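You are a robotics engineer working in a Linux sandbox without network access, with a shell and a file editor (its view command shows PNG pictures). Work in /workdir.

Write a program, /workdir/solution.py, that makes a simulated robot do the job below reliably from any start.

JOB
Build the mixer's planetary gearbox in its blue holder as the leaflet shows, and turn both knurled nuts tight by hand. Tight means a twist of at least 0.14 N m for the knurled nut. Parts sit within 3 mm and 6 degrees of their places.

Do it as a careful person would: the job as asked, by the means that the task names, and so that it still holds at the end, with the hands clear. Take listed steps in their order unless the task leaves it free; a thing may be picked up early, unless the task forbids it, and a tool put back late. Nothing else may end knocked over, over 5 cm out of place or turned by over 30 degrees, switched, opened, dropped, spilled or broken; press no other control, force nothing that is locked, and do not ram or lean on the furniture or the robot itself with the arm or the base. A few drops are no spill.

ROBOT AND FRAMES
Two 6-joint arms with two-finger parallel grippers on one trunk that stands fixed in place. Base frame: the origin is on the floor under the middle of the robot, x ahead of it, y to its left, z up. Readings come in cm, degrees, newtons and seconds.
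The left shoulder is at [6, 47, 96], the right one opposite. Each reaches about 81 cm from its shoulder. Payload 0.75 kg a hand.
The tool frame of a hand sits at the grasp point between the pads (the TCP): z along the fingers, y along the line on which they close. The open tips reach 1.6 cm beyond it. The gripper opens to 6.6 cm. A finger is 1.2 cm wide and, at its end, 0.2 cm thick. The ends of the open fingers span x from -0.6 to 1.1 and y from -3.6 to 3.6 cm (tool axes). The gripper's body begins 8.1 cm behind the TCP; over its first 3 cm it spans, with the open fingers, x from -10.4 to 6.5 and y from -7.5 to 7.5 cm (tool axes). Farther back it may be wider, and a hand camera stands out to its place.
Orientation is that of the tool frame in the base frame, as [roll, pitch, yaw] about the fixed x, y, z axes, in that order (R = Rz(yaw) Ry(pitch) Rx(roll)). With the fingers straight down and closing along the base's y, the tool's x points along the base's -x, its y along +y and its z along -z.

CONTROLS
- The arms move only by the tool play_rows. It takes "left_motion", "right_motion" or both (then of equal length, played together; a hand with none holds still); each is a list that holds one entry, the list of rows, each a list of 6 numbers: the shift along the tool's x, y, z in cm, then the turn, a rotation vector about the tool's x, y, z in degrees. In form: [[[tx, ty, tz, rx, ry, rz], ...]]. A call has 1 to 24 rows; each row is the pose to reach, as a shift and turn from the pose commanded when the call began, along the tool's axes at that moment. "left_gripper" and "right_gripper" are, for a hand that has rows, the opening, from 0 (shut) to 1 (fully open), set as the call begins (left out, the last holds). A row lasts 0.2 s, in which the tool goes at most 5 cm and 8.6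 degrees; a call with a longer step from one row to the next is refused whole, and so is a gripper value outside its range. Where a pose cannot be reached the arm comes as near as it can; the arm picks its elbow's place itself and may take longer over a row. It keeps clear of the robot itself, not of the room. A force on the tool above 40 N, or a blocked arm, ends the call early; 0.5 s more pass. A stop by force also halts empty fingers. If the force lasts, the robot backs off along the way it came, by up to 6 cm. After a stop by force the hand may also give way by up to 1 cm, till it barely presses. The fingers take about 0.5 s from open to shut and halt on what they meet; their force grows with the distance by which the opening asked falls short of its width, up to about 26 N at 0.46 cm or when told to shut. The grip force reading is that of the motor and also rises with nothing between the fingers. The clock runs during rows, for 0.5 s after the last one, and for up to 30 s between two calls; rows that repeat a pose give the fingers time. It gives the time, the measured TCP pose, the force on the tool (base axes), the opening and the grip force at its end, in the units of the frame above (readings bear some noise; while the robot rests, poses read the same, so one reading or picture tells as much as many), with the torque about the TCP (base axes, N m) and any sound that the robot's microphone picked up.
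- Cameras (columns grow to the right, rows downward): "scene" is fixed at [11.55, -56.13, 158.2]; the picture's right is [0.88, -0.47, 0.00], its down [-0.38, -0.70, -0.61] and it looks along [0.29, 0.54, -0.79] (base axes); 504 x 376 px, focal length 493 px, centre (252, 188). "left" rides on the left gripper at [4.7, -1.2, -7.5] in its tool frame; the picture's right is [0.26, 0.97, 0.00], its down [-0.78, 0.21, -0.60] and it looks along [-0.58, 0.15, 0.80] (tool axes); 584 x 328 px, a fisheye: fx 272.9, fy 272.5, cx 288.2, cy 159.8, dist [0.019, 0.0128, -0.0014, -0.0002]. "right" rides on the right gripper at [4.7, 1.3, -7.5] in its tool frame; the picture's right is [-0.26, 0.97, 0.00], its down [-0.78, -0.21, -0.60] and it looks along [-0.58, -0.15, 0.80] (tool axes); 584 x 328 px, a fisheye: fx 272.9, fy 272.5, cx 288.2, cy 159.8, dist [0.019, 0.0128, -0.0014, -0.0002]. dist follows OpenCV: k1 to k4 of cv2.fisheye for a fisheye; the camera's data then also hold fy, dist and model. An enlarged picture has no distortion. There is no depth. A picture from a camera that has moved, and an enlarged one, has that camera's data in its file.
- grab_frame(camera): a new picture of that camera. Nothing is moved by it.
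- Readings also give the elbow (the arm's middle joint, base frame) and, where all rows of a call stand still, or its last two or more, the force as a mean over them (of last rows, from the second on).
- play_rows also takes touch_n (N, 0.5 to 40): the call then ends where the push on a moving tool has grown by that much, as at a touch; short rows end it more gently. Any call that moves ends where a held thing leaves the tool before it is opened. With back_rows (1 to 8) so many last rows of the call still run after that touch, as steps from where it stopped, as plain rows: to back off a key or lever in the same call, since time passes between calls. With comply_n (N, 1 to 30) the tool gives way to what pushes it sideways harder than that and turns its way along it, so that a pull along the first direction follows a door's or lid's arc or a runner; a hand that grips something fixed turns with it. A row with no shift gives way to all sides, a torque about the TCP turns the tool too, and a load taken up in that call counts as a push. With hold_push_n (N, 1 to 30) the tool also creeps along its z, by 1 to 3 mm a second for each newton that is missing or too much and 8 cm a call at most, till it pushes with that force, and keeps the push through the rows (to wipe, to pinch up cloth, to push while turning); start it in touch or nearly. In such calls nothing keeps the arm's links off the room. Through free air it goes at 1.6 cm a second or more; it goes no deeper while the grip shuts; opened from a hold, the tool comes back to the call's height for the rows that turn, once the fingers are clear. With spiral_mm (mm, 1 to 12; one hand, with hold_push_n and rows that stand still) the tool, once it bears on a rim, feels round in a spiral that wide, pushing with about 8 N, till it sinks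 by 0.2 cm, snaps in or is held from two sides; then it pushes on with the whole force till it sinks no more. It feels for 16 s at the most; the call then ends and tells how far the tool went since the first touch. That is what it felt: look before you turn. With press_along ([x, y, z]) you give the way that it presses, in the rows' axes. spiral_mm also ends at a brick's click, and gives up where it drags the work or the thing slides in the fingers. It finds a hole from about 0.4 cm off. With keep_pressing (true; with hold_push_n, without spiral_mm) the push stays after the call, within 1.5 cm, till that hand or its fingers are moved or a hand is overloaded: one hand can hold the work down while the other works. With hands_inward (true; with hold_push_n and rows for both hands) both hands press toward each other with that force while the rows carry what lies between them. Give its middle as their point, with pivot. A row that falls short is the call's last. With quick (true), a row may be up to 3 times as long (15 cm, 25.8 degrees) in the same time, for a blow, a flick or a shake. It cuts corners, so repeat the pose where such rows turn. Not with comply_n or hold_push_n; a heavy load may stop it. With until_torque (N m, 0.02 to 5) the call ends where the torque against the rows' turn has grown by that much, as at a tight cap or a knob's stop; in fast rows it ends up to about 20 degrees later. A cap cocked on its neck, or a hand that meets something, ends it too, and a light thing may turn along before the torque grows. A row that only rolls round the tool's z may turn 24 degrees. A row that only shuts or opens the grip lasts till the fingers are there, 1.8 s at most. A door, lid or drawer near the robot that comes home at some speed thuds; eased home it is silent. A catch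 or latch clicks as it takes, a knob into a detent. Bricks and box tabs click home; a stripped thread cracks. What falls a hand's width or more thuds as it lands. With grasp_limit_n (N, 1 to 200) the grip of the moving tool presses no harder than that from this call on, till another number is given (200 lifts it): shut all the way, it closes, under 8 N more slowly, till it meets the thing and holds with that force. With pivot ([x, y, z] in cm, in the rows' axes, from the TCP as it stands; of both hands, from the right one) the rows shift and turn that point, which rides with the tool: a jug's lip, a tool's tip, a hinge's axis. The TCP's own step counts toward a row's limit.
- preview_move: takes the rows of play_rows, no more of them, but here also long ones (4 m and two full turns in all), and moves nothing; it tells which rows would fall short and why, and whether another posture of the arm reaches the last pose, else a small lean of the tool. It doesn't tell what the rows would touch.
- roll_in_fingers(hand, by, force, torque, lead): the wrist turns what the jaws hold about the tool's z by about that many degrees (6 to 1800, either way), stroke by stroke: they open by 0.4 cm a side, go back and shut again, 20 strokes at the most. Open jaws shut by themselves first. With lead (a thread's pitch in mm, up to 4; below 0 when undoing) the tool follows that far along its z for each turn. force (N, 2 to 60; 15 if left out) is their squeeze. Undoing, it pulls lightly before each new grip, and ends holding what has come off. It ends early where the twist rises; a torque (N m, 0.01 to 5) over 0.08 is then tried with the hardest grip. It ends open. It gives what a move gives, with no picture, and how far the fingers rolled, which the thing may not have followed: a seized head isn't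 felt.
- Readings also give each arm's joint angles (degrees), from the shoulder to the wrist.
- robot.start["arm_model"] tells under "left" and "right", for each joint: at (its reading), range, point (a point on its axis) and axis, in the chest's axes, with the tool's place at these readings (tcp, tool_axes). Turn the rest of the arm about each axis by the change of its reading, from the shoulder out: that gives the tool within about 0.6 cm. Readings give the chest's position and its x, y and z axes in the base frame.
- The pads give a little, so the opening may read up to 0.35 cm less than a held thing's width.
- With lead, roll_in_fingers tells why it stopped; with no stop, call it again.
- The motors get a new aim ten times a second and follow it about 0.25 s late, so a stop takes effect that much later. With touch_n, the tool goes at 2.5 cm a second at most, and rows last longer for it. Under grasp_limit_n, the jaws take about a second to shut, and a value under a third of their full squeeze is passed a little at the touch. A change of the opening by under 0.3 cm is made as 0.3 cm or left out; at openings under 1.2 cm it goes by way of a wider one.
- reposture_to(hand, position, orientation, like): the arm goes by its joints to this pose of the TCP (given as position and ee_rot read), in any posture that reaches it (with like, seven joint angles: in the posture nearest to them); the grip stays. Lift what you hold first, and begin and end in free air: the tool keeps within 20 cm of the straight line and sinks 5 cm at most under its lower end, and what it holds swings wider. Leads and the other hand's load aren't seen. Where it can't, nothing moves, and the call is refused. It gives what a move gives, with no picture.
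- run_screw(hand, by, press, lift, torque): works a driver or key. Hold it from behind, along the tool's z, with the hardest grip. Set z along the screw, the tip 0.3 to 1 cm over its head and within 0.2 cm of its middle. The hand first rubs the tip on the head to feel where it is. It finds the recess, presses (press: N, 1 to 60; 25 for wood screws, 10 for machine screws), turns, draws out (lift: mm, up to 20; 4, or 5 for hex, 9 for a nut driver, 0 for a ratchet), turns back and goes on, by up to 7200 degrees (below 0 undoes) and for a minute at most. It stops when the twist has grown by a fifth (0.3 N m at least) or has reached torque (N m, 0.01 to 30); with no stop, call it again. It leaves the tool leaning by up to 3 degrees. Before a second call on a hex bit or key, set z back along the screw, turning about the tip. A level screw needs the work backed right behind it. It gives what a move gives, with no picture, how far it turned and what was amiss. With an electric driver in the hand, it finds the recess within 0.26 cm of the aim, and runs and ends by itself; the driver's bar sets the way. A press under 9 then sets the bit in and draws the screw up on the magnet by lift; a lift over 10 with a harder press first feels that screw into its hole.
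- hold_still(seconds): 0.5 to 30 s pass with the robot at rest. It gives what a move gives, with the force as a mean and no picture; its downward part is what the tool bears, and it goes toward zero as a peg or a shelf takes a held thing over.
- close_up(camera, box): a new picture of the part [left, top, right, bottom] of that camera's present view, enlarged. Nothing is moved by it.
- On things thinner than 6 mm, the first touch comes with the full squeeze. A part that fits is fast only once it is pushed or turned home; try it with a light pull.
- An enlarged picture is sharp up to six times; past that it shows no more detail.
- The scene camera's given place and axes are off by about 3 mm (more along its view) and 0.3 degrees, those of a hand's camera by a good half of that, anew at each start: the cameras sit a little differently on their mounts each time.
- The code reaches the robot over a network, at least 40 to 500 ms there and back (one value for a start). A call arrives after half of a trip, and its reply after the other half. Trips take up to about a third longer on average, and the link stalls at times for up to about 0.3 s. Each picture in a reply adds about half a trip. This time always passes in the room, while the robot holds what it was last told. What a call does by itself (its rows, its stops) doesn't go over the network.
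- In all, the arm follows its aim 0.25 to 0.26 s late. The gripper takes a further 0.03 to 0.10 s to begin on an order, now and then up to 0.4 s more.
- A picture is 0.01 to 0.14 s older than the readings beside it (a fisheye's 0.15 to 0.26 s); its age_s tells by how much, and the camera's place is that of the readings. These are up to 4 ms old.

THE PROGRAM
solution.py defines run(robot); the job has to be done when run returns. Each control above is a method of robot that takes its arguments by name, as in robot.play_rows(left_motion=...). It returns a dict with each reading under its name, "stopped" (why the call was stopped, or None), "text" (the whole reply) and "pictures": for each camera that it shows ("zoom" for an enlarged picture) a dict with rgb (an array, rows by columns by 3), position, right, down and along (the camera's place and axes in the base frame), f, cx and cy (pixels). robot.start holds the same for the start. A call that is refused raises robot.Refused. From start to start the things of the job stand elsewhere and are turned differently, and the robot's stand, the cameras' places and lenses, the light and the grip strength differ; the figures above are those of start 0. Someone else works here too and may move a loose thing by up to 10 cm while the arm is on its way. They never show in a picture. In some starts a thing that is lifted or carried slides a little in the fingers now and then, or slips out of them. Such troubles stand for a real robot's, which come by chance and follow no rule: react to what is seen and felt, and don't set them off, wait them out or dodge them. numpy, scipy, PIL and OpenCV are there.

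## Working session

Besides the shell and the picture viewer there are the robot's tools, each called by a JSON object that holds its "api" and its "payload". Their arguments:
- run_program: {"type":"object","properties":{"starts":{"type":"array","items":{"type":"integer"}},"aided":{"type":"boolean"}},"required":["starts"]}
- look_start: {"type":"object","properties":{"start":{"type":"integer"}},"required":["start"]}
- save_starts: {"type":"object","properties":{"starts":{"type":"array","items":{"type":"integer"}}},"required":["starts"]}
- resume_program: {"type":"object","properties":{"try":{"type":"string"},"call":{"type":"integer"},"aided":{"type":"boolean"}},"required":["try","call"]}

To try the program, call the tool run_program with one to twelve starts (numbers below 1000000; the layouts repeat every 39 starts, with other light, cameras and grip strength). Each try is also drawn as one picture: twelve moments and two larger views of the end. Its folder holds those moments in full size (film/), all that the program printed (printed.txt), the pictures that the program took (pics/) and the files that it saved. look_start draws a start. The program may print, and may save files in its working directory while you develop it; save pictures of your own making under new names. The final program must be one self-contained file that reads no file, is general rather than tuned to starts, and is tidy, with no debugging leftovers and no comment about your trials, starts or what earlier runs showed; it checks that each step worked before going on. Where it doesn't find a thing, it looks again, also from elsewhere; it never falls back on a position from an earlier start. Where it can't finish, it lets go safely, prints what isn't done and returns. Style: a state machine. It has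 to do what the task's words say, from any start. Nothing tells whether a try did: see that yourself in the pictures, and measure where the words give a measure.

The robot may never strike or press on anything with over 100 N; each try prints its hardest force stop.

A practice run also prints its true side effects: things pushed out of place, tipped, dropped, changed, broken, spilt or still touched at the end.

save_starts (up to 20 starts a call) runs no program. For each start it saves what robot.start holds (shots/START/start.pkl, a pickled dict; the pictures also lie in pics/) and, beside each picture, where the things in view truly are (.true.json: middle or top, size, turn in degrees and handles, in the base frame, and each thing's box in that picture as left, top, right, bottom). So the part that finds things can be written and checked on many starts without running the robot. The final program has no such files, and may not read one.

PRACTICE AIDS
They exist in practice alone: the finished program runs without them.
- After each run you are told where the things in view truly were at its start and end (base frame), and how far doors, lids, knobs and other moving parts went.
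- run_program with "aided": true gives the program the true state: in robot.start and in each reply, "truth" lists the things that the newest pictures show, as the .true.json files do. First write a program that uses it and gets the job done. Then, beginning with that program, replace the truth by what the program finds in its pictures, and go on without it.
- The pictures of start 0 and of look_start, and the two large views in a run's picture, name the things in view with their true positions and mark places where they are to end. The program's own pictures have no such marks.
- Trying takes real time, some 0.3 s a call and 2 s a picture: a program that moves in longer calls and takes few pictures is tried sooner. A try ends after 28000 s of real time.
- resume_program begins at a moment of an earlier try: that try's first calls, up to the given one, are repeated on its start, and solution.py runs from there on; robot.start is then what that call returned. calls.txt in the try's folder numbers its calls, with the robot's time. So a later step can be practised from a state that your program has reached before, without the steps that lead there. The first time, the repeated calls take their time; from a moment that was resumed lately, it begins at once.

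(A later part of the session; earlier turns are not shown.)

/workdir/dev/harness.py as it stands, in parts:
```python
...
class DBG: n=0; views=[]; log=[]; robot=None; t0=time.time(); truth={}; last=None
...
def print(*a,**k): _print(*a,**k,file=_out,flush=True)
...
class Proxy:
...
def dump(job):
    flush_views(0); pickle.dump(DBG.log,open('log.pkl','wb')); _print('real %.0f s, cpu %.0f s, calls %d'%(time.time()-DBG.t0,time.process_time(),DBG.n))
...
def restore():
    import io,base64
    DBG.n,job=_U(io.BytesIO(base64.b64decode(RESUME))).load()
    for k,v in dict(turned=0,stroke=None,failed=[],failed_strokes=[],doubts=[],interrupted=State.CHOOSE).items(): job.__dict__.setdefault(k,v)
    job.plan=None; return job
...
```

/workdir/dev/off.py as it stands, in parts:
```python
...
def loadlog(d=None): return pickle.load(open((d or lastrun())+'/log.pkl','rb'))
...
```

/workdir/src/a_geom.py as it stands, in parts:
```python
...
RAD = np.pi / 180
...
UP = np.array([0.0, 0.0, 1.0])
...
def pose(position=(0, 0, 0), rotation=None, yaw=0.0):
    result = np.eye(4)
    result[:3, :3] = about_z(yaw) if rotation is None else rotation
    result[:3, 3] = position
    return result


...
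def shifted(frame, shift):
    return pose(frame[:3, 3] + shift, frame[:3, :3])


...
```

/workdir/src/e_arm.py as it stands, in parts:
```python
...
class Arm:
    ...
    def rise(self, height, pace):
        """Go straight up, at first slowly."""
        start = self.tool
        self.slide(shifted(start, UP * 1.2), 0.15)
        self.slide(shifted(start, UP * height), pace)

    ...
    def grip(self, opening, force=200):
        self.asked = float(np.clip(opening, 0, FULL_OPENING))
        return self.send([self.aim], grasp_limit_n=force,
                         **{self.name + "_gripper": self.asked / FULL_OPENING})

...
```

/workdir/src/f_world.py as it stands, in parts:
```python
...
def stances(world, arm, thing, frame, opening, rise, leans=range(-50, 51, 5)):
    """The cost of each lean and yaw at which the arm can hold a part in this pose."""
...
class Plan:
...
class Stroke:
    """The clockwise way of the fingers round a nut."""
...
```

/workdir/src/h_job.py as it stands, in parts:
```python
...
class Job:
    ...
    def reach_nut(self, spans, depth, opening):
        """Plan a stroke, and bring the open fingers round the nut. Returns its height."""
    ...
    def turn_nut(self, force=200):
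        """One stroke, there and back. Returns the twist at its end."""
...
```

```bash
cd /workdir; grep -v " gearbox \| grip " runs/038_start1/notes.txt | cut -c1-200
```

```text
970: == knurled nut right -15 0 210 0.30  [ 42.99 -24.69  74.95] 0.00
973: locate knurled nut 0.72 [-0.2   0.11 -0.18 -0.05 -0.02  2.49]
976: locate knurled nut 0.66 [ 0.06  0.06 -0.02 -0.05 -0.11 -0.03]
991: opening 1.89 [ 0.05 -0.03  0.04  0.28 -0.11 -0.44]
997: seen [ 0.16  0.03 -2.21 -0.09 -0.36 -0.37] over entry 1.49
1001: seen [-0.02 -0.11 -1.26  0.26  0.01 -0.66] over entry 0.54
1017: down 0.54/0.11/0 0.22/0.10/-1 -0.00/0.11/-1 -0.02/0.10/-0 -0.12/0.10/-1 -0.12/0.12/1 -0.13/0.13/3 -0.14/0.13/6 -0.14/0.13/2 -0.14/0.11/1 -0.14/0.09/1 -0.14/0.09/2 -0.14/0.08/2 -0.14/0.09/3 -0.14
1019: seen [-0.04 -0.06 -0.52  0.43 -0.22 -0.1 ] over entry -0.20
1024: placed 0.57 [ 0.03  0.03 -0.08 -0.13  0.28 -0.32]
1024: strokes right 20 110 120
1027: placed 0.69 [0.04 0.01 0.08 0.34 0.18 0.45]
    0 truth [45.2, -1.1, 84.7] [83.7, 85.6] yaw -143.0 tilt 0
1031: placed 0.72 [0.05 0.02 0.1  0.45 0.38 0.08]
    0 truth [45.2, -1.1, 84.7] [83.7, 85.6] yaw -143.0 tilt 0
1040: stroke 0 12 [ 0.17 -0.05  0.06] [ -8.6 -11.1   1.2] 1.89 [-0.1   0.13  0.08  0.07 -0.07 -0.53] [0. 0. 0.]
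1045: stroke 120 200 [ 0.23 -0.06  0.09] [ -9.7 -11.8   0.5] 1.85 [-0.03  0.05  0.08  0.15 -0.09 -0.09] [ 0.05 -0.06  0.  ]
1049: placed 0.64 [-0.01  0.08 -0.11  0.2   0.34 -1.46]
    240 truth [45.1, -1.1, 84.6] [83.7, 85.6] yaw -25.0 tilt 0
1053: stroke 240 200 [ 0.22 -0.02  0.09] [ -8.7 -12.3   0.6] 1.89 [ 0.04  0.02 -0.05  0.04  0.01 -0.47] [ 0.06 -0.09  0.  ]
1057: stroke 360 200 [0.05 0.01 0.11] [ -8.7 -11.2   0.2] 1.85 [ 0.01  0.09  0.09  0.21 -0.13 -0.51] [ 0.04 -0.1   0.  ]
1061: stroke 480 200 [ 0.16 -0.04  0.09] [ -7.2 -11.    0.4] 1.85 [-0.04 -0.   -0.01 -0.24  0.06 -0.49] [ 0.04 -0.14  0.  ]
1065: stroke 600 200 [ 0.22 -0.14  0.09] [ -7.1 -11.7  -0.2] 1.89 [ 0.01 -0.01  0.12 -0.02 -0.19 -0.08] [ 0.06 -0.14  0.  ]
1071: stroke 720 200 [ 0.24 -0.08  0.1 ] [ -8.8 -12.7  -0.6] 1.85 [-0.01 -0.04  0.03  0.18 -0.22 -0.19] [ 0.06 -0.14  0.  ]
1075: placed 0.67 [-0.    0.03 -0.11  0.03  0.57  2.17]
    840 truth [45.2, -1.0, 84.5] [83.5, 85.4] yaw 97.0 tilt 0
1078: stroke 840 200 [ 0.18 -0.03  0.08] [ -8.1 -11.1   0.3] 1.85 [-0.06  0.03 -0.04 -0.23 -0.1  -0.13] [ 0.06 -0.12  0.  ]
1082: stroke 960 200 [ 0.13 -0.07  0.09] [ -7.6 -11.1   0.1] 1.89 [-0.13  0.08  0.07  0.09 -0.06 -0.44] [ 0.09 -0.13  0.  ]
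1086: stroke 1080 200 [ 0.25 -0.03  0.07] [ -9.5 -12.4   0.1] 1.85 [ 0.02 -0.05 -0.07 -0.02 -0.04 -0.16] [ 0.16 -0.17  0.  ]
1090: stroke 1200 200 [0.05 0.01 0.06] [ -8.2 -11.3   0.4] 1.85 [-0.02  0.03 -0.03 -0.08  0.07 -0.51] [ 0.15 -0.14  0.  ]
1094: stroke 1320 200 [ 0.2  -0.01  0.08] [ -7.1 -12.4  -0.1] 1.89 [-0.   -0.01 -0.02 -0.02 -0.04 -0.17] [ 0.16 -0.16  0.  ]
1098: placed 0.70 [-0.03  0.05 -0.08  0.12  0.14  3.8 ]
    1440 truth [45.2, -1.1, 84.4] [83.4, 85.3] yaw -140.0 tilt 0
1100: stroke 1440 200 [0.11 0.01 0.1 ] [-10.1 -13.5   0.8] 1.85 [ 0.1  -0.05  0.02  0.18 -0.07 -0.53] [ 0.16 -0.15  0.  ]
1104: stroke 1560 200 [0.06 0.03 0.08] [ -9.9 -12.8   2.4] 1.89 [ 0.06 -0.06 -0.06  0.09 -0.05 -0.46] [ 0.11 -0.13  0.  ]
1108: stroke 1680 200 [0.23 0.02 0.07] [ -8.5 -11.7   0.8] 1.89 [ 0.03  0.05 -0.11 -0.09  0.18 -0.05] [ 0.08 -0.1   0.  ]
1112: stroke 1800 200 [ 0.21 -0.02  0.09] [ -9.5 -12.9   1. ] 1.85 [ 0.02  0.01  0.12 -0.06 -0.13 -0.01] [ 0.06 -0.12  0.  ]
1116: stroke 1920 200 [ 0.16 -0.01  0.1 ] [ -9.  -13.5   0.1] 1.89 [-0.04  0.02  0.01  0.05 -0.15 -0.17] [ 0.05 -0.13  0.  ]
1120: placed 0.70 [-0.02  0.01 -0.08 -0.26  0.34 12.1 ]
    2040 truth [45.2, -1.1, 84.2] [83.3, 85.2] yaw -20.0 tilt 0
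1122: placed 0.70 [-0.02  0.01 -0.1  -0.38  0.36  0.02]
    2040 truth [45.2, -1.1, 84.2] [83.3, 85.2] yaw -20.0 tilt 0
1124: strokes right -25 290 40
1128: placed 0.80 [ 0.07  0.03  0.25 -0.33  0.28 -1.14]
    2040 truth [45.2, -1.1, 84.2] [83.3, 85.2] yaw -20.0 tilt 0
1132: placed 0.75 [ 0.04 -0.01  0.18 -0.22  0.33 -0.1 ]
    2040 truth [45.2, -1.1, 84.2] [83.3, 85.2] yaw -20.0 tilt 0
1142: stroke 2040 0 [-0.08  0.18  0.04] [ 9.4  7.4 -2.3] 2.76 [-0.01  0.07 -0.22  0.02 -0.04 -0.12] [0. 0. 0.]
1145: stroke 2040 0 [-0.08  0.17  0.03] [ 5.7  6.6 -1.9] 2.76 [-0.02  0.14 -0.15  0.13 -0.08 -0.31] [0. 0. 0.]
1147: stroke 2040 0 [-0.1   0.2   0.01] [ 8.1  8.1 -2.1] 2.76 [-0.03  0.09 -0.21  0.03  0.26 -0.11] [0. 0. 0.]
1150: stroke 2040 200 [-0.04  0.14  0.08] [ 8.6  8.4 -4. ] 1.89 [-0.06  0.06  0.02 -0.09 -0.08 -0.16] [0. 0. 0.]
1154: stroke 2080 200 [-0.13  0.27  0.07] [ 9.8  8.1 -3. ] 1.85 [-0.02  0.03  0.06 -0.11 -0.08  0.03] [ 0.03 -0.03  0.  ]
1158: stroke 2120 200 [-0.11  0.18  0.09] [ 9.7  8.7 -4.1] 1.85 [-0.05  0.03  0.11  0.01  0.17 -0.25] [ 0.03 -0.03  0.  ]
1162: stroke 2160 200 [-0.05  0.17  0.15] [ 8.4  8.4 -4.8] 1.85 [-0.14  0.07 -0.09  0.11  0.42 -0.14] [ 0.03 -0.03  0.  ]
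1166: stroke 2200 200 [-0.02  0.21  0.13] [ 8.5  7.3 -3.2] 1.85 [-0.14  0.17  0.02  0.14 -0.08 -0.31] [ 0.03 -0.03  0.  ]
1170: stroke 2240 200 [-0.12  0.18  0.17] [ 9.2  8.2 -2.6] 1.85 [-0.12  0.2  -0.04  0.08  0.05 -0.28] [ 0.03 -0.03  0.  ]
1174: placed 0.74 [ 0.04 -0.04  0.04 -0.31  0.25  7.49]
    2280 truth [45.2, -1.1, 84.2] [83.2, 85.1] yaw 168.0 tilt 0
1177: stroke 2280 200 [-0.09  0.19  0.08] [ 9.8  9.  -3.8] 1.89 [-0.15  0.08  0.11  0.28 -0.18 -0.35] [ 0.03 -0.03  0.  ]
1181: stroke 2320 200 [-0.05  0.2   0.11] [ 9.9  8.6 -3.5] 1.89 [-0.15  0.12 -0.1   0.12  0.28 -0.02] [ 0.03 -0.03  0.  ]
1185: stroke 2360 200 [-0.05  0.16  0.15] [11.5 10.2 -3.5] 1.82 [-0.08 -0.09 -0.22 -0.46  0.64 -0.4 ] [ 0.03 -0.03  0.  ]
1189: stroke 2400 200 [-0.05  0.18  0.14] [ 9.4  9.8 -2.8] 1.82 [-0.15 -0.1  -0.15  0.14  0.28 -0.4 ] [ 0.03 -0.03  0.  ]
1193: stroke 2440 200 [-0.1   0.16  0.11] [ 9.6  8.9 -3.7] 1.89 [-0.11  0.25  0.02 -0.03  0.15 -0.11] [ 0.03 -0.03  0.  ]
1199: stroke 2480 200 [-0.1   0.18  0.13] [ 9.   7.4 -2.5] 1.89 [-0.14  0.13 -0.05 -0.02  0.15 -0.2 ] [ 0.03 -0.03  0.  ]
1203: placed 0.75 [ 0.02 -0.05  0.06 -0.36  0.13  7.5 ]
    2520 truth [45.2, -1.1, 84.2] [83.2, 85.1] yaw 163.0 tilt 0
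1206: stroke 2520 200 [-0.05  0.2   0.15] [ 9.5  8.3 -1.5] 1.89 [-0.17  0.05  0.03 -0.03  0.14 -0.3 ] [ 0.03 -0.03  0.  ]
1211: stroke 2560 200 [-0.02  0.14  0.12] [10.4 10.8 -2.1] 1.82 [-0.09 -0.1  -0.23 -0.11  0.56 -0.06] [ 0.03 -0.03  0.  ]
1216: stroke 2600 200 [-0.05  0.11  0.13] [ 9.2  9.4 -3.1] 1.89 [-0.12  0.13  0.02  0.27  0.02 -0.68] [ 0.03 -0.03  0.  ]
1220: stroke 2640 200 [-0.04  0.19  0.17] [10.6  9.2 -3.4] 1.89 [-0.12  0.13  0.01  0.    0.23 -0.37] [ 0.03 -0.03  0.  ]
1225: stroke 2680 200 [-0.08  0.2   0.16] [10.5  9.5 -3.3] 1.89 [-0.09  0.25  0.07  0.23  0.31 -0.1 ] [ 0.03 -0.03  0.  ]
1229: stroke 2720 200 [-0.03  0.1   0.11] [10.7  9.9 -2.7] 1.82 [-0.15 -0.1  -0.23 -0.46  0.43 -0.28] [ 0.03 -0.03  0.  ]
1233: placed 0.76 [ 0.   -0.02  0.06 -0.34  0.4  -3.17]
    2760 truth [45.2, -1.1, 84.2] [83.2, 85.1] yaw 160.0 tilt 0
1236: stroke 2760 200 [-0.07  0.23  0.16] [10.7  7.4 -3.3] 1.89 [-0.11  0.18 -0.03  0.05  0.23 -0.14] [ 0.03 -0.03  0.  ]
1241: stroke 2800 200 [-0.08  0.21  0.17] [ 9.5  8.2 -3.3] 1.89 [-0.17  0.05  0.05 -0.03  0.27 -0.33] [ 0.03 -0.03  0.  ]
1246: stroke 2840 200 [-0.07  0.22  0.19] [ 9.1  6.4 -1.8] 1.89 [-0.11  0.15 -0.04  0.07  0.23 -0.43] [ 0.03 -0.03  0.  ]
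1248: tight 0.03 [0.12 0.1  0.14 0.08 0.12 0.11 0.08 0.1  0.12 0.09 0.1  0.14 0.13 0.08 0.13 0.14 0.16]
1252: placed 0.69 [ 0.06 -0.04  0.09 -0.36  0.45  9.86]
    2880 truth [45.2, -1.1, 84.2] [83.2, 85.1] yaw 158.0 tilt 0
   TRUTH [45.2, -1.1, 84.2] [83.2, 85.1] tilt 0 seat z 83.21 
1252: T 17 702
1252: == knurled nut right -10 240 150 0.26  [ 48.24 -14.26  74.95] 0.00
1254: locate knurled nut 0.77 [-0.25  0.02 -0.02 -0.01  0.23  9.3 ]
1257: locate knurled nut 0.65 [-0.05 -0.02 -0.05 -0.    0.33 12.04]
1276: opening 1.85 [-0.1  -0.03 -0.2  -0.61 -0.93 -0.34]
1282: seen [ 0.18 -0.09 -2.27 -0.34  0.02 -0.59] over entry 1.55
1286: seen [ 0.05  0.04 -1.18  0.92 -0.26 -0.44] over entry 0.46
1300: down 0.46/0.07/0 0.27/0.14/0 0.09/0.13/0 0.05/0.12/-1 0.05/0.12/1 0.02/0.07/-0 -0.08/0.14/0 -0.11/0.14/0 -0.10/0.13/3 -0.10/0.15/3 -0.11/0.15/2 -0.12/0.15/7 -0.12/0.16/5 -0.13/0.16/5 -0.14/0.13/
1301: seen [ 0.01  0.03 -0.54  0.83 -0.15  2.02] over entry -0.18
1306: placed 0.61 [ 0.03  0.02 -0.07  0.18  0.02 10.27]
1306: strokes right 0 10 120
1310: placed 0.73 [ 0.06  0.02 -0.07 -0.28 -0.23 12.2 ]
    0 truth [45.1, -7.9, 84.7] [83.7, 85.6] yaw 180.0 tilt 0
1314: placed 0.64 [ 0.05  0.01 -0.08 -0.28 -0.1  12.03]
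    0 truth [45.1, -7.9, 84.7] [83.7, 85.6] yaw 180.0 tilt 0
1321: stroke 0 12 [ 0.02 -0.08  0.05] [ 6.5  6.6 -5.7] 1.93 [-0.01  0.04  0.1  -0.16  0.31 -0.39] [0. 0. 0.]
1325: stroke 120 200 [-0.12  0.24  0.08] [11.6 10.7 -2.4] 1.89 [-0.07 -0.11  0.11 -0.12  0.19 -0.16] [ 0.01 -0.02  0.  ]
1329: placed 0.67 [ 0.05  0.02 -0.05 -0.38  0.02  2.27]
    240 truth [45.0, -8.0, 84.6] [83.7, 85.6] yaw -58.0 tilt 0
1331: stroke 240 200 [-0.12 -0.06  0.06] [ 6.8  6.1 -3. ] 1.85 [ 0.08 -0.02  0.01 -0.17 -0.03 -0.23] [0.04 0.03 0.  ]
1335: stroke 360 200 [-0.12 -0.04  0.06] [ 9.5  7.8 -3.9] 1.89 [-0.09  0.05  0.01  0.08  0.08 -0.02] [0.01 0.04 0.  ]
1339: stroke 480 200 [ 0.16 -0.15  0.01] [ 1.5  2.2 -7.2] 1.85 [ 0.04 -0.18 -0.02 -0.17  0.29 -0.14] [0.05 0.02 0.  ]
1344: stroke 600 200 [-0.17  0.19  0.01] [ 9.7  9.6 -2.4] 1.85 [ 0.04 -0.03  0.21  0.09 -0.14 -0.02] [0.03 0.11 0.  ]
1348: stroke 720 200 [ 0.   -0.19  0.03] [ 0.4  0.  -4.9] 1.85 [-0.08  0.11 -0.15 -0.05  0.03 -0.02] [0.01 0.12 0.  ]
1352: placed 0.67 [ 0.05  0.03 -0.07 -0.39 -0.13  0.93]
    840 truth [45.1, -7.9, 84.5] [83.5, 85.4] yaw 63.0 tilt 0
1354: stroke 840 200 [-0.1  -0.04  0.02] [ 7.8  6.4 -3.5] 1.85 [-0.06  0.01  0.02 -0.23  0.29 -0.02] [0.05 0.07 0.  ]
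1358: stroke 960 200 [-0.22 -0.04  0.08] [10.2  8.4 -3.3] 1.85 [-0.01 -0.   -0.05 -0.16  0.16 -0.2 ] [0.08 0.06 0.  ]
1362: stroke 1080 200 [-0.03 -0.17  0.05] [ 5.4  5.1 -5.8] 1.89 [-0.01 -0.03  0.05  0.06  0.17 -0.3 ] [0.09 0.06 0.  ]
1366: stroke 1200 200 [-0.22  0.03  0.09] [13.3 12.6 -3.3] 1.85 [-0.02 -0.11  0.07 -0.04  0.21 -0.1 ] [0.09 0.07 0.  ]
1370: stroke 1320 200 [-0.2  -0.03  0.05] [ 9.6 10.3 -4.8] 1.85 [-0.06 -0.04 -0.01 -0.03  0.21 -0.2 ] [0.1  0.13 0.  ]
1374: placed 0.65 [ 0.05  0.02 -0.06 -0.45 -0.21  3.56]
    1440 truth [45.1, -8.0, 84.4] [83.4, 85.3] yaw -173.0 tilt 0
1376: stroke 1440 200 [-0.03 -0.2   0.02] [ 1.3  1.6 -5.3] 1.89 [-0.04 -0.01  0.02  0.12  0.17 -0.15] [0.13 0.15 0.  ]
1380: stroke 1560 200 [ 0.04 -0.22  0.03] [ 0.2  0.5 -6.8] 1.85 [0.07 0.04 0.09 0.2  0.13 0.04] [0.15 0.16 0.  ]
1385: stroke 1680 200 [-0.17 -0.01  0.04] [10.   9.4 -4.5] 1.85 [-0.09 -0.    0.    0.19  0.04 -0.24] [0.12 0.14 0.  ]
1389: stroke 1800 200 [-0.16 -0.05  0.05] [ 5.6  5.8 -4.8] 1.89 [-0.03 -0.01 -0.05  0.05  0.21 -0.46] [0.17 0.14 0.  ]
1393: stroke 1920 200 [-0.23  0.    0.08] [11.3 11.6 -2.4] 1.85 [ 0.03 -0.04  0.08  0.16  0.26 -0.17] [0.18 0.14 0.  ]
1397: placed 0.66 [ 0.06  0.   -0.04 -0.32 -0.11  3.96]
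    2040 truth [45.1, -7.9, 84.2] [83.3, 85.2] yaw -49.0 tilt 0
1399: placed 0.66 [ 0.04  0.02 -0.04 -0.25 -0.13  0.26]
    2040 truth [45.1, -7.9, 84.2] [83.3, 85.2] yaw -49.0 tilt 0
1401: strokes right -10 290 40
1404: placed 0.83 [ 0.03  0.04  0.13 -0.41  0.16 12.23]
    2040 truth [45.1, -7.9, 84.2] [83.3, 85.2] yaw -49.0 tilt 0
1408: placed 0.78 [ 0.04  0.03  0.12 -0.59  0.2  12.05]
    2040 truth [45.1, -7.9, 84.2] [83.3, 85.2] yaw -49.0 tilt 0
1415: stroke 2040 0 [ 0.03  0.07 -0.02] [ 5.8  5.5 -1.7] 2.80 [-0.12  0.03 -0.24  0.03  0.15  0.22] [0. 0. 0.]
1417: stroke 2040 0 [0.05 0.03 0.  ] [ 8.   6.5 -1.5] 2.80 [-0.12  0.06 -0.11 -0.19  0.13  0.19] [0. 0. 0.]
1420: stroke 2040 0 [0.04 0.   0.  ] [ 6.7  4.2 -2.7] 2.80 [-0.02 -0.08 -0.24 -0.14  0.22 -0.19] [0. 0. 0.]
1423: stroke 2040 200 [-0.17  0.24  0.01] [ 7.8  6.7 -1.5] 1.85 [-0.05  0.05  0.13  0.17 -0.12 -0.31] [0. 0. 0.]
1428: stroke 2080 200 [-0.17  0.09  0.03] [11.1  7.9 -2.5] 1.85 [-0.09 -0.02 -0.02  0.09  0.33  0.23] [ 0.02 -0.02  0.  ]
1432: stroke 2120 200 [-0.05  0.21  0.1 ] [ 7.9  6.9 -1.9] 1.85 [ 0.01 -0.04  0.06  0.35  0.02 -0.67] [ 0.02 -0.02  0.  ]
1436: stroke 2160 200 [0.02 0.07 0.23] [ 5.7  4.4 -5.8] 1.89 [ 0.07 -0.08  0.02 -0.07  0.21 -1.4 ] [ 0.02 -0.02  0.  ]
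1440: stroke 2200 200 [ 0.14 -0.17  0.16] [ 2.4  2.8 -5.8] 1.89 [ 0.06 -0.08 -0.05  0.04  0.26 -1.18] [ 0.02 -0.02  0.  ]
1444: stroke 2240 200 [0.13 0.04 0.18] [ 7.1  6.8 -2.8] 1.89 [ 0.04 -0.11 -0.    0.22  0.19 -1.07] [ 0.02 -0.02  0.  ]
1448: placed 0.70 [-0.08  0.03  0.12 -0.52  0.38  8.43]
    2280 truth [45.0, -7.9, 84.2] [83.2, 85.1] yaw 152.0 tilt 0
1452: stroke 2280 200 [-0.16  0.18  0.23] [ 9.9  7.4 -2.8] 1.85 [-0.02 -0.04 -0.05  0.    0.46 -0.94] [ 0.02 -0.02  0.  ]
1456: stroke 2320 200 [-0.11  0.16  0.18] [10.7  9.3 -3.5] 1.85 [-0.04 -0.1  -0.05 -0.07  0.28 -0.86] [ 0.02 -0.02  0.  ]
1460: stroke 2360 200 [-0.1   0.2   0.18] [ 9.4  8.2 -3.6] 1.85 [-0.03 -0.06 -0.02  0.36  0.31 -0.72] [ 0.02 -0.02  0.  ]
1462: tight 0.00 [0.1  0.23 0.16 0.18 0.23 0.18 0.18]
1466: placed 0.83 [-0.1   0.05  0.18 -0.33  0.06  9.68]
    2400 truth [45.0, -7.9, 84.2] [83.2, 85.1] yaw 149.0 tilt 0
   TRUTH [45.0, -7.9, 84.2] [83.2, 85.1] tilt 0 seat z 83.21 
```

```bash
cd /workdir; cat > /tmp/tq.py <<'E'
exec(open('/workdir/dev/lib.py').read())
import re
d=sys.argv[1]; L=loadlog(d); R={l['n']:l for l in L if 'name' in l}; D={l['drive']:l for l in L if 'drive' in l}
for line in open(d+'/notes.txt'):
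    m=re.match(r'(\d+): stroke (\d+) (\d*)',line)
    if m and int(m.group(2))>=int(sys.argv[2]):
        n=int(m.group(1)); l=D[n]; r=R[n]['r']; a=l['arm']; Rm=Rotation.from_euler('xyz',r[a+'_ee_rot'],degrees=True).as_matrix()
        print(n,m.group(2),m.group(3),'Tz %.2f'%r[a+'_wrist_torque'][2],'tool',Rm.T@r[a+'_wrist_torque'],'lead',l['lead'],'grip',r[a+'_finger_force'])
    elif 'strokes' in line: print(line.strip())
E
python3 /tmp/tq.py runs/038_start1 1800;  python3 /tmp/tq.py runs/036_start1 1800
```

```text
1024: strokes right 20 110 120
1112 1800 200 Tz 0.09 tool [-0.22  0.04 -0.03] lead [ 0.36  0.23 -0.11 -0.06 -0.16  0.48] grip 28.2
1116 1920 200 Tz 0.10 tool [-0.18  0.03 -0.05] lead [ 0.42  0.04  0.41 -0.09 -0.48  0.75] grip 28.0
1124: strokes right -25 290 40
1142 2040 0 Tz 0.04 tool [ 0.13 -0.15  0.03] lead [ 0.45 -1.55  0.8  -0.02 -1.01  0.44] grip 0.0
1145 2040 0 Tz 0.03 tool [ 0.12 -0.14  0.03] lead [ 0.47 -1.52  0.78 -0.01 -1.12  0.64] grip 0.0
1147 2040 0 Tz 0.01 tool [ 0.13 -0.17  0.06] lead [ 0.36 -1.28  0.43  0.25 -0.7   0.46] grip 0.2
1150 2040 200 Tz 0.08 tool [ 0.13 -0.1  -0.02] lead [ 0.47 -1.64  0.7  -0.21 -0.79  0.76] grip 28.1
1154 2080 200 Tz 0.07 tool [ 0.2  -0.23  0.03] lead [ 0.42 -1.58  0.44 -0.23 -0.53  0.63] grip 27.8
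1158 2120 200 Tz 0.09 tool [ 0.14 -0.18 -0.02] lead [ 0.41 -1.74  0.57 -0.08 -0.5   0.78] grip 28.2
1162 2160 200 Tz 0.15 tool [ 0.18 -0.12 -0.08] lead [ 0.38 -1.55  0.57  0.34 -0.52  0.45] grip 28.2
1166 2200 200 Tz 0.13 tool [ 0.22 -0.11 -0.04] lead [ 0.59 -1.7   0.75 -0.07 -0.94  0.93] grip 27.5
1170 2240 200 Tz 0.17 tool [ 0.17 -0.19 -0.1 ] lead [ 0.62 -1.52  0.51 -0.08 -0.81  1.03] grip 28.4
1177 2280 200 Tz 0.08 tool [ 0.15 -0.17 -0.01] lead [ 0.58 -1.94  1.11  0.01 -1.24  0.91] grip 28.1
1181 2320 200 Tz 0.11 tool [ 0.19 -0.14 -0.03] lead [ 0.5  -1.53  0.64  0.35 -0.75  0.45] grip 28.2
1185 2360 200 Tz 0.15 tool [ 0.17 -0.12 -0.08] lead [ 0.4  -1.31  0.26 -0.08  0.02  1.11] grip 28.2
1189 2400 200 Tz 0.14 tool [ 0.18 -0.13 -0.06] lead [ 0.36 -1.83  1.35  0.34 -1.1   0.62] grip 28.3
1193 2440 200 Tz 0.11 tool [ 0.14 -0.16 -0.05] lead [ 0.61 -1.46  0.31 -0.06 -0.49  0.93] grip 28.0
1199 2480 200 Tz 0.13 tool [ 0.16 -0.17 -0.06] lead [ 0.61 -1.44  0.49 -0.08 -0.57  1.03] grip 28.1
1206 2520 200 Tz 0.15 tool [ 0.2  -0.14 -0.06] lead [ 0.58 -1.64  0.71 -0.15 -0.59  1.17] grip 27.7
1211 2560 200 Tz 0.12 tool [ 0.16 -0.08 -0.06] lead [ 0.28 -1.36  0.61  0.38 -0.33  0.44] grip 28.2
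1216 2600 200 Tz 0.13 tool [ 0.12 -0.1  -0.08] lead [ 0.55 -1.69  0.96 -0.05 -1.11  1.33] grip 27.3
1220 2640 200 Tz 0.17 tool [ 0.21 -0.13 -0.08] lead [ 0.52 -1.47  0.47 -0.04 -0.52  1.13] grip 28.2
1225 2680 200 Tz 0.16 tool [ 0.2  -0.17 -0.08] lead [ 0.49 -1.46  0.23  0.37 -0.46  0.65] grip 28.2
1229 2720 200 Tz 0.11 tool [ 0.12 -0.08 -0.06] lead [ 0.46 -1.45  0.61 -0.16 -0.33  1.04] grip 27.3
1236 2760 200 Tz 0.16 tool [ 0.23 -0.17 -0.06] lead [ 0.56 -1.32  0.2   0.09 -0.42  0.92] grip 28.4
1241 2800 200 Tz 0.17 tool [ 0.21 -0.17 -0.08] lead [ 0.58 -1.55  0.42 -0.05 -0.4   1.15] grip 27.6
1246 2840 200 Tz 0.19 tool [ 0.23 -0.17 -0.09] lead [ 0.6  -1.38  0.29 -0.05 -0.6   1.29] grip 27.8
1306: strokes right 0 10 120
1389 1800 200 Tz 0.05 tool [-0.11 -0.13 -0.04] lead [ 0.24 -1.54  0.44  0.1  -0.43  0.9 ] grip 27.9
1393 1920 200 Tz 0.08 tool [-0.09 -0.21 -0.07] lead [ 0.13 -1.52  0.18  0.24 -0.21  0.51] grip 28.1
1401: strokes right -10 290 40
1415 2040 0 Tz -0.02 tool [ 0.07 -0.    0.03] lead [ 0.36 -1.38  0.74  0.15 -0.86  0.22] grip 0.1
1417 2040 0 Tz 0.00 tool [0.05 0.03 0.01] lead [ 0.47 -1.26  0.29 -0.08 -0.33  0.41] grip 0.0
1420 2040 0 Tz 0.00 tool [0.02 0.04 0.  ] lead [ 0.33 -1.16  0.4  -0.01 -0.56  0.55] grip 0.1
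1423 2040 200 Tz 0.01 tool [ 0.15 -0.25  0.03] lead [ 0.45 -1.57  0.5  -0.09 -0.7   0.86] grip 28.2
1428 2080 200 Tz 0.03 tool [ 0.01 -0.19 -0.02] lead [ 0.31 -1.36  0.27  0.25 -0.34  0.12] grip 28.1
1432 2120 200 Tz 0.10 tool [ 0.18 -0.14 -0.06] lead [ 0.28 -1.58  0.55  0.19 -0.81  0.85] grip 28.1
1436 2160 200 Tz 0.23 tool [ 0.11 -0.02 -0.21] lead [ 0.31 -1.42  0.23 -0.16 -0.44  1.96] grip 28.0
1440 2200 200 Tz 0.16 tool [-0.07  0.19 -0.19] lead [ 0.21 -1.43  0.41 -0.   -0.61  1.61] grip 27.9
1444 2240 200 Tz 0.18 tool [ 0.12  0.09 -0.17] lead [ 0.16 -1.6   0.67  0.11 -0.84  1.43] grip 27.9
1452 2280 200 Tz 0.23 tool [ 0.14 -0.23 -0.2 ] lead [ 0.28 -1.35  0.22  0.09 -0.36  1.56] grip 28.2
1456 2320 200 Tz 0.18 tool [ 0.13 -0.17 -0.15] lead [ 0.32 -1.45  0.46 -0.07 -0.5   1.58] grip 27.5
1460 2360 200 Tz 0.18 tool [ 0.17 -0.18 -0.15] lead [ 0.2  -1.57  0.65  0.32 -0.8   1.14] grip 28.2
1058: strokes left 30 180 70
1181 1870  Tz 0.14 tool [-0.38 -0.    0.05] lead [ 0.54  0.26 -0.05  0.96 -0.   -0.14] grip 28.2
1191 1980  Tz 0.09 tool [-0.27  0.    0.05] lead [ 0.6   0.55 -0.67  0.42  0.62 -0.  ] grip 28.1
1197 2090  Tz 0.18 tool [-0.27 -0.09 -0.06] lead [ 0.88  0.13  0.14  0.33  0.   -0.43] grip 27.3
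1202 2200  Tz 0.27 tool [-0.3   0.04 -0.14] lead [ 1.    0.23 -0.08  0.66  0.06 -1.22] grip 27.9
1208 2310  Tz 0.29 tool [-0.33  0.03 -0.14] lead [ 0.94  0.34 -0.19  0.7   0.29 -1.23] grip 27.9
1217 2420  Tz 0.28 tool [-0.33 -0.02 -0.14] lead [ 1.05  0.3  -0.19  0.3   0.37 -1.15] grip 27.9
1224 2530  Tz 0.25 tool [-0.4   0.01 -0.06] lead [ 0.92  0.51 -0.6   0.54  0.85 -0.92] grip 27.8
1230 2640  Tz 0.30 tool [-0.34 -0.   -0.16] lead [ 1.07  0.58 -0.75  0.25  0.7  -0.75] grip 27.9
1296: strokes right 10 290 170
1387 1800  Tz 0.04 tool [-0.14 -0.12 -0.02] lead [ 0.19  0.65 -0.94 -0.33  0.41  1.05] grip 28.2
1391 1920  Tz 0.06 tool [-0.11 -0.03 -0.05] lead [ 0.16  0.18  0.   -0.16 -0.36  0.83] grip 27.6
1400 2040  Tz 0.11 tool [-0.26 -0.07 -0.08] lead [ 0.09  0.4  -0.38  0.01 -0.24  1.28] grip 28.0
```

```bash
cd /workdir; cat > dev/n6.py <<'E'
def run(robot):
    DBG.robot=robot=Proxy(robot); job=restore()
    global plan_stroke
    nut=job.built.pop(); nut.fitted=False; job.turned=2880; job.plan=Plan(job.arms[1],nut,nut.frame,0,0,0)
    _tool=Stroke.tool; Stroke.off=0
    Stroke.tool=lambda s,*a,**k:_tool(s,*a,**k)@pose((s.off,0,0))
    try:
      for lean,depth,off,a in COMBOS:
        arm=job.arms[a]
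        costs=stances(job.world,arm,nut,shifted(job.seat,-UP*depth),2.8,3,[lean])
        c,first=min(((max(costs.get((lean,y%360),np.inf) for y in range(f-40,f+1,10)),f) for _,f in costs),default=(np.inf,0))
        if c==np.inf: print('none',lean,depth); continue
        st=Stroke(arm,lean,first,40,depth,2.8,c); st.off=off
        plan_stroke=lambda *a:st
        try:
            job.reach_nut([40],depth,2.8); out=[]
            for force in (0,0,200,200,200,200):
                job.turn_nut(force)
                l=[l for l in DBG.log if l.get('name')=='play_rows'][-3 if force else -2]; r=l['r']; n=arm.name
                Rm=Rotation.from_euler('xyz',r[n+'_ee_rot'],degrees=True).as_matrix()
                out.append('%.2f/%.2f(%.2f)'%(r[n+'_wrist_torque'][2],-(Rm.T@r[n+'_wrist_torque'])[2]/math.cos(lean*RAD),r[n+'_opening']))
            print('RESULT',n,lean,depth,off,first,*out)
        except Trouble as t: print('RESULT',lean,depth,off,t); arm.grip(2.8)
        arm.rise(3.5,.5)
    except Exception: traceback.print_exc()
    finally: dump(job)
COMBOS=[(l,d,0,1) for d in (0,.45,.8) for l in (-25,-10,0,10,25)]+[(0,.45,-.35,1),(0,.45,.35,1),(0,-.4,0,1)]
E
R=038_start1:1252 ./mk harness n0 n6
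```

```text
(no output)
```

{"api": "resume_program", "payload": {"try": "038_start1", "call": 1252, "aided": true}}

```text
start 1: the program ran to its end; ended at 2157 s after 188 calls; force stops 0; side effects: none; picture: runs/039_start1/film.png
truly, at the start (base frame, cm): gearbox housing middle [35.1, 2.9, 77.8], turned -102.0 degrees; large ball bearing middle [44.6, 24.8, 74.4], turned -134.0 degrees; output carrier middle [37.1, -40.6, 77.0], turned 153.0 degrees; black planet carrier middle [48.2, -28.5, 77.3], turned -90.0 degrees; motor pinion middle [51.2, -4.5, 75.9], turned 167.0 degrees; steel planet gear middle [29.9, -7.4, 74.6], turned -117.0 degrees; steel planet gear middle [36.7, -24.3, 74.6], turned 77.0 degrees; steel planet gear middle [39.8, -32.7, 74.6], turned -87.0 degrees; steel planet gear middle [26.6, -16.4, 74.6], turned -68.0 degrees; bronze planet gear middle [36.6, -7.6, 74.5], turned 61.0 degrees; bronze planet gear middle [34.7, -11.9, 74.5], turned -2.0 degrees; bronze planet gear middle [43.7, -13.8, 74.5], turned 20.0 degrees; tall black ring gear middle [32.6, 23.1, 75.0], turned -164.0 degrees; short bronze ring gear middle [40.2, 13.6, 74.7], turned -173.0 degrees; gearbox end cover middle [53.7, 24.8, 74.8], turned 125.0 degrees; small ball bearing middle [58.0, -35.4, 74.4], turned 52.0 degrees
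truly, at the end (base frame, cm): gearbox housing middle [45.1, -4.5, 80.2], turned -91.0 degrees; motor pinion middle [45.0, -4.5, 83.3], turned -67.0 degrees; tall black ring gear middle [45.1, -4.5, 80.0], turned -91.0 degrees; short bronze ring gear middle [45.1, -4.5, 81.7], turned 89.0 degrees; gearbox end cover middle [45.1, -4.5, 83.2], turned 89.0 degrees; small ball bearing middle [45.1, -4.5, 83.7], turned 135.0 degrees; knurled nut middle [47.6, -14.9, 74.9], turned -88.0 degrees; knurled nut middle [45.2, -1.1, 84.2], turned 151.0 degrees; mixer gearbox leaflet middle [64.5, -3.5, 87.3], turned -89.0 degrees; hammer nose barrel middle [36.6, 55.0, 80.4], turned -90.0 degrees; shaft rack middle [48.2, -27.6, 75.3], turned -90.0 degrees; orange ring middle [25.6, 43.5, 74.7], turned -90.0 degrees; cracked buffer ring middle [36.6, 43.5, 74.7], turned -90.0 degrees; yellow scrap tray middle [47.1, 43.0, 75.5], turned -90.0 degrees; grey grip sleeve middle [36.6, 67.0, 76.5], turned -90.0 degrees; bronze stop ring middle [25.6, 66.5, 74.4], turned -90.0 degrees
Traceback (most recent call last):
  File "solution.py", line 2363, in run
    arm.rise(3.5,.5)
    ~~~~~~~~^^^^^^^^
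  File "solution.py", line 895, in rise
    self.slide(shifted(start, UP * 1.2), 0.15)
    ~~~~~~~~~~^^^^^^^^^^^^^^^^^^^^^^^^^^^^^^^^
  File "solution.py", line 890, in slide
    self.glide(self.line(self.tool, target), pace, **options)
               ~~~~~~~~~^^^^^^^^^^^^^^^^^^^
  File "solution.py", line 887, in line
    return self.through(between(start, end, (k + 1) / count) for k in range(count))
           ~~~~~~~~~~~~^^^^^^^^^^^^^^^^^^^^^^^^^^^^^^^^^^^^^^^^^^^^^^^^^^^^^^^^^^^^
  File "solution.py", line 880, in through
    raise Trouble("out of reach")
<run_path>.Trouble: out of reach
real 1047 s, cpu 10 s, calls 1440
```

```bash
cd /workdir; grep -E "RESULT|none|!!" runs/039_start1/notes.txt | cut -c1-200; grep truth runs/039_start1/notes.txt | awk '{print $(NF-2)}' | tr '\n' ' '
```

```text
RESULT right -25 0 0 290 0.04/-0.04(2.80) 0.06/0.03(2.80) 0.19/0.10(1.89) 0.16/0.11(1.89) 0.17/0.09(1.89) 0.17/0.10(1.89)
RESULT right -10 0 0 220 0.01/-0.00(2.80) 0.07/0.06(2.80) 0.18/0.16(1.85) 0.14/0.12(1.85) 0.17/0.15(1.85) 0.10/0.08(1.85)
none 0 0
RESULT right 10 0 0 70 0.01/0.01(2.76) 0.00/-0.00(2.76) 0.15/0.14(1.85) 0.19/0.19(1.85) 0.17/0.15(1.85) 0.18/0.16(1.85)
RESULT right 25 0 0 80 -0.01/0.00(2.76) -0.02/-0.04(2.76) 0.10/0.08(1.85) 0.10/0.10(1.85) 0.05/0.03(1.68) -0.04/-0.06(1.65)
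RESULT right -25 0.45 0 290 0.05/-0.02(2.76) 0.07/0.02(2.76) 0.22/0.17(1.85) 0.12/0.12(1.85) 0.22/0.16(1.85) 0.11/0.14(1.85)
RESULT -10 0.45 0 the nut is not where it should be on its stud
158.0 158.0 156.0 156.0 154.0 154.0 152.0 152.0 154.0 154.0 151.0 
```

```bash
cd /workdir; ls; wc -l src/*; ls runs | tail -20; cat mk
```

```text
__pycache__
dev
mk
pics
runs
sheet
shots
solution.py
src
start0
tile.py
v
   118 src/a_geom.py
   138 src/b_shape.py
   254 src/c_view.py
   191 src/d_parts.py
   271 src/e_arm.py
   355 src/f_world.py
   150 src/g_see.py
   135 src/g_sort.py
   622 src/h_job.py
  2234 total
026_start1
026_start14
026_start2
026_start3
026_start5
026_start7
026_start8
027_start1
028_start1
029_start1
030_start1
031_start1
032_start1
033_start1
034_start1
035_start1
036_start1
037_start1
038_start1
039_start1
#!/bin/sh
# mk [dev modules]   (R=run:call resumes from that checkpoint)
cd /workdir; (for f in src/*.py; do cat $f; printf '\n\n'; done; for f in "$@"; do cat dev/$f.py; done
if [ -n "$R" ]; then python3 - <<P
import glob,base64
r,c='$R'.split(':'); f=glob.glob('runs/%s*/state_%04d.pkl'%(r,int(c)))[0]
print('RESUME=%r'%base64.b64encode(open(f,'rb').read()))
P
fi) > solution.py; python3 -m py_compile solution.py
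```

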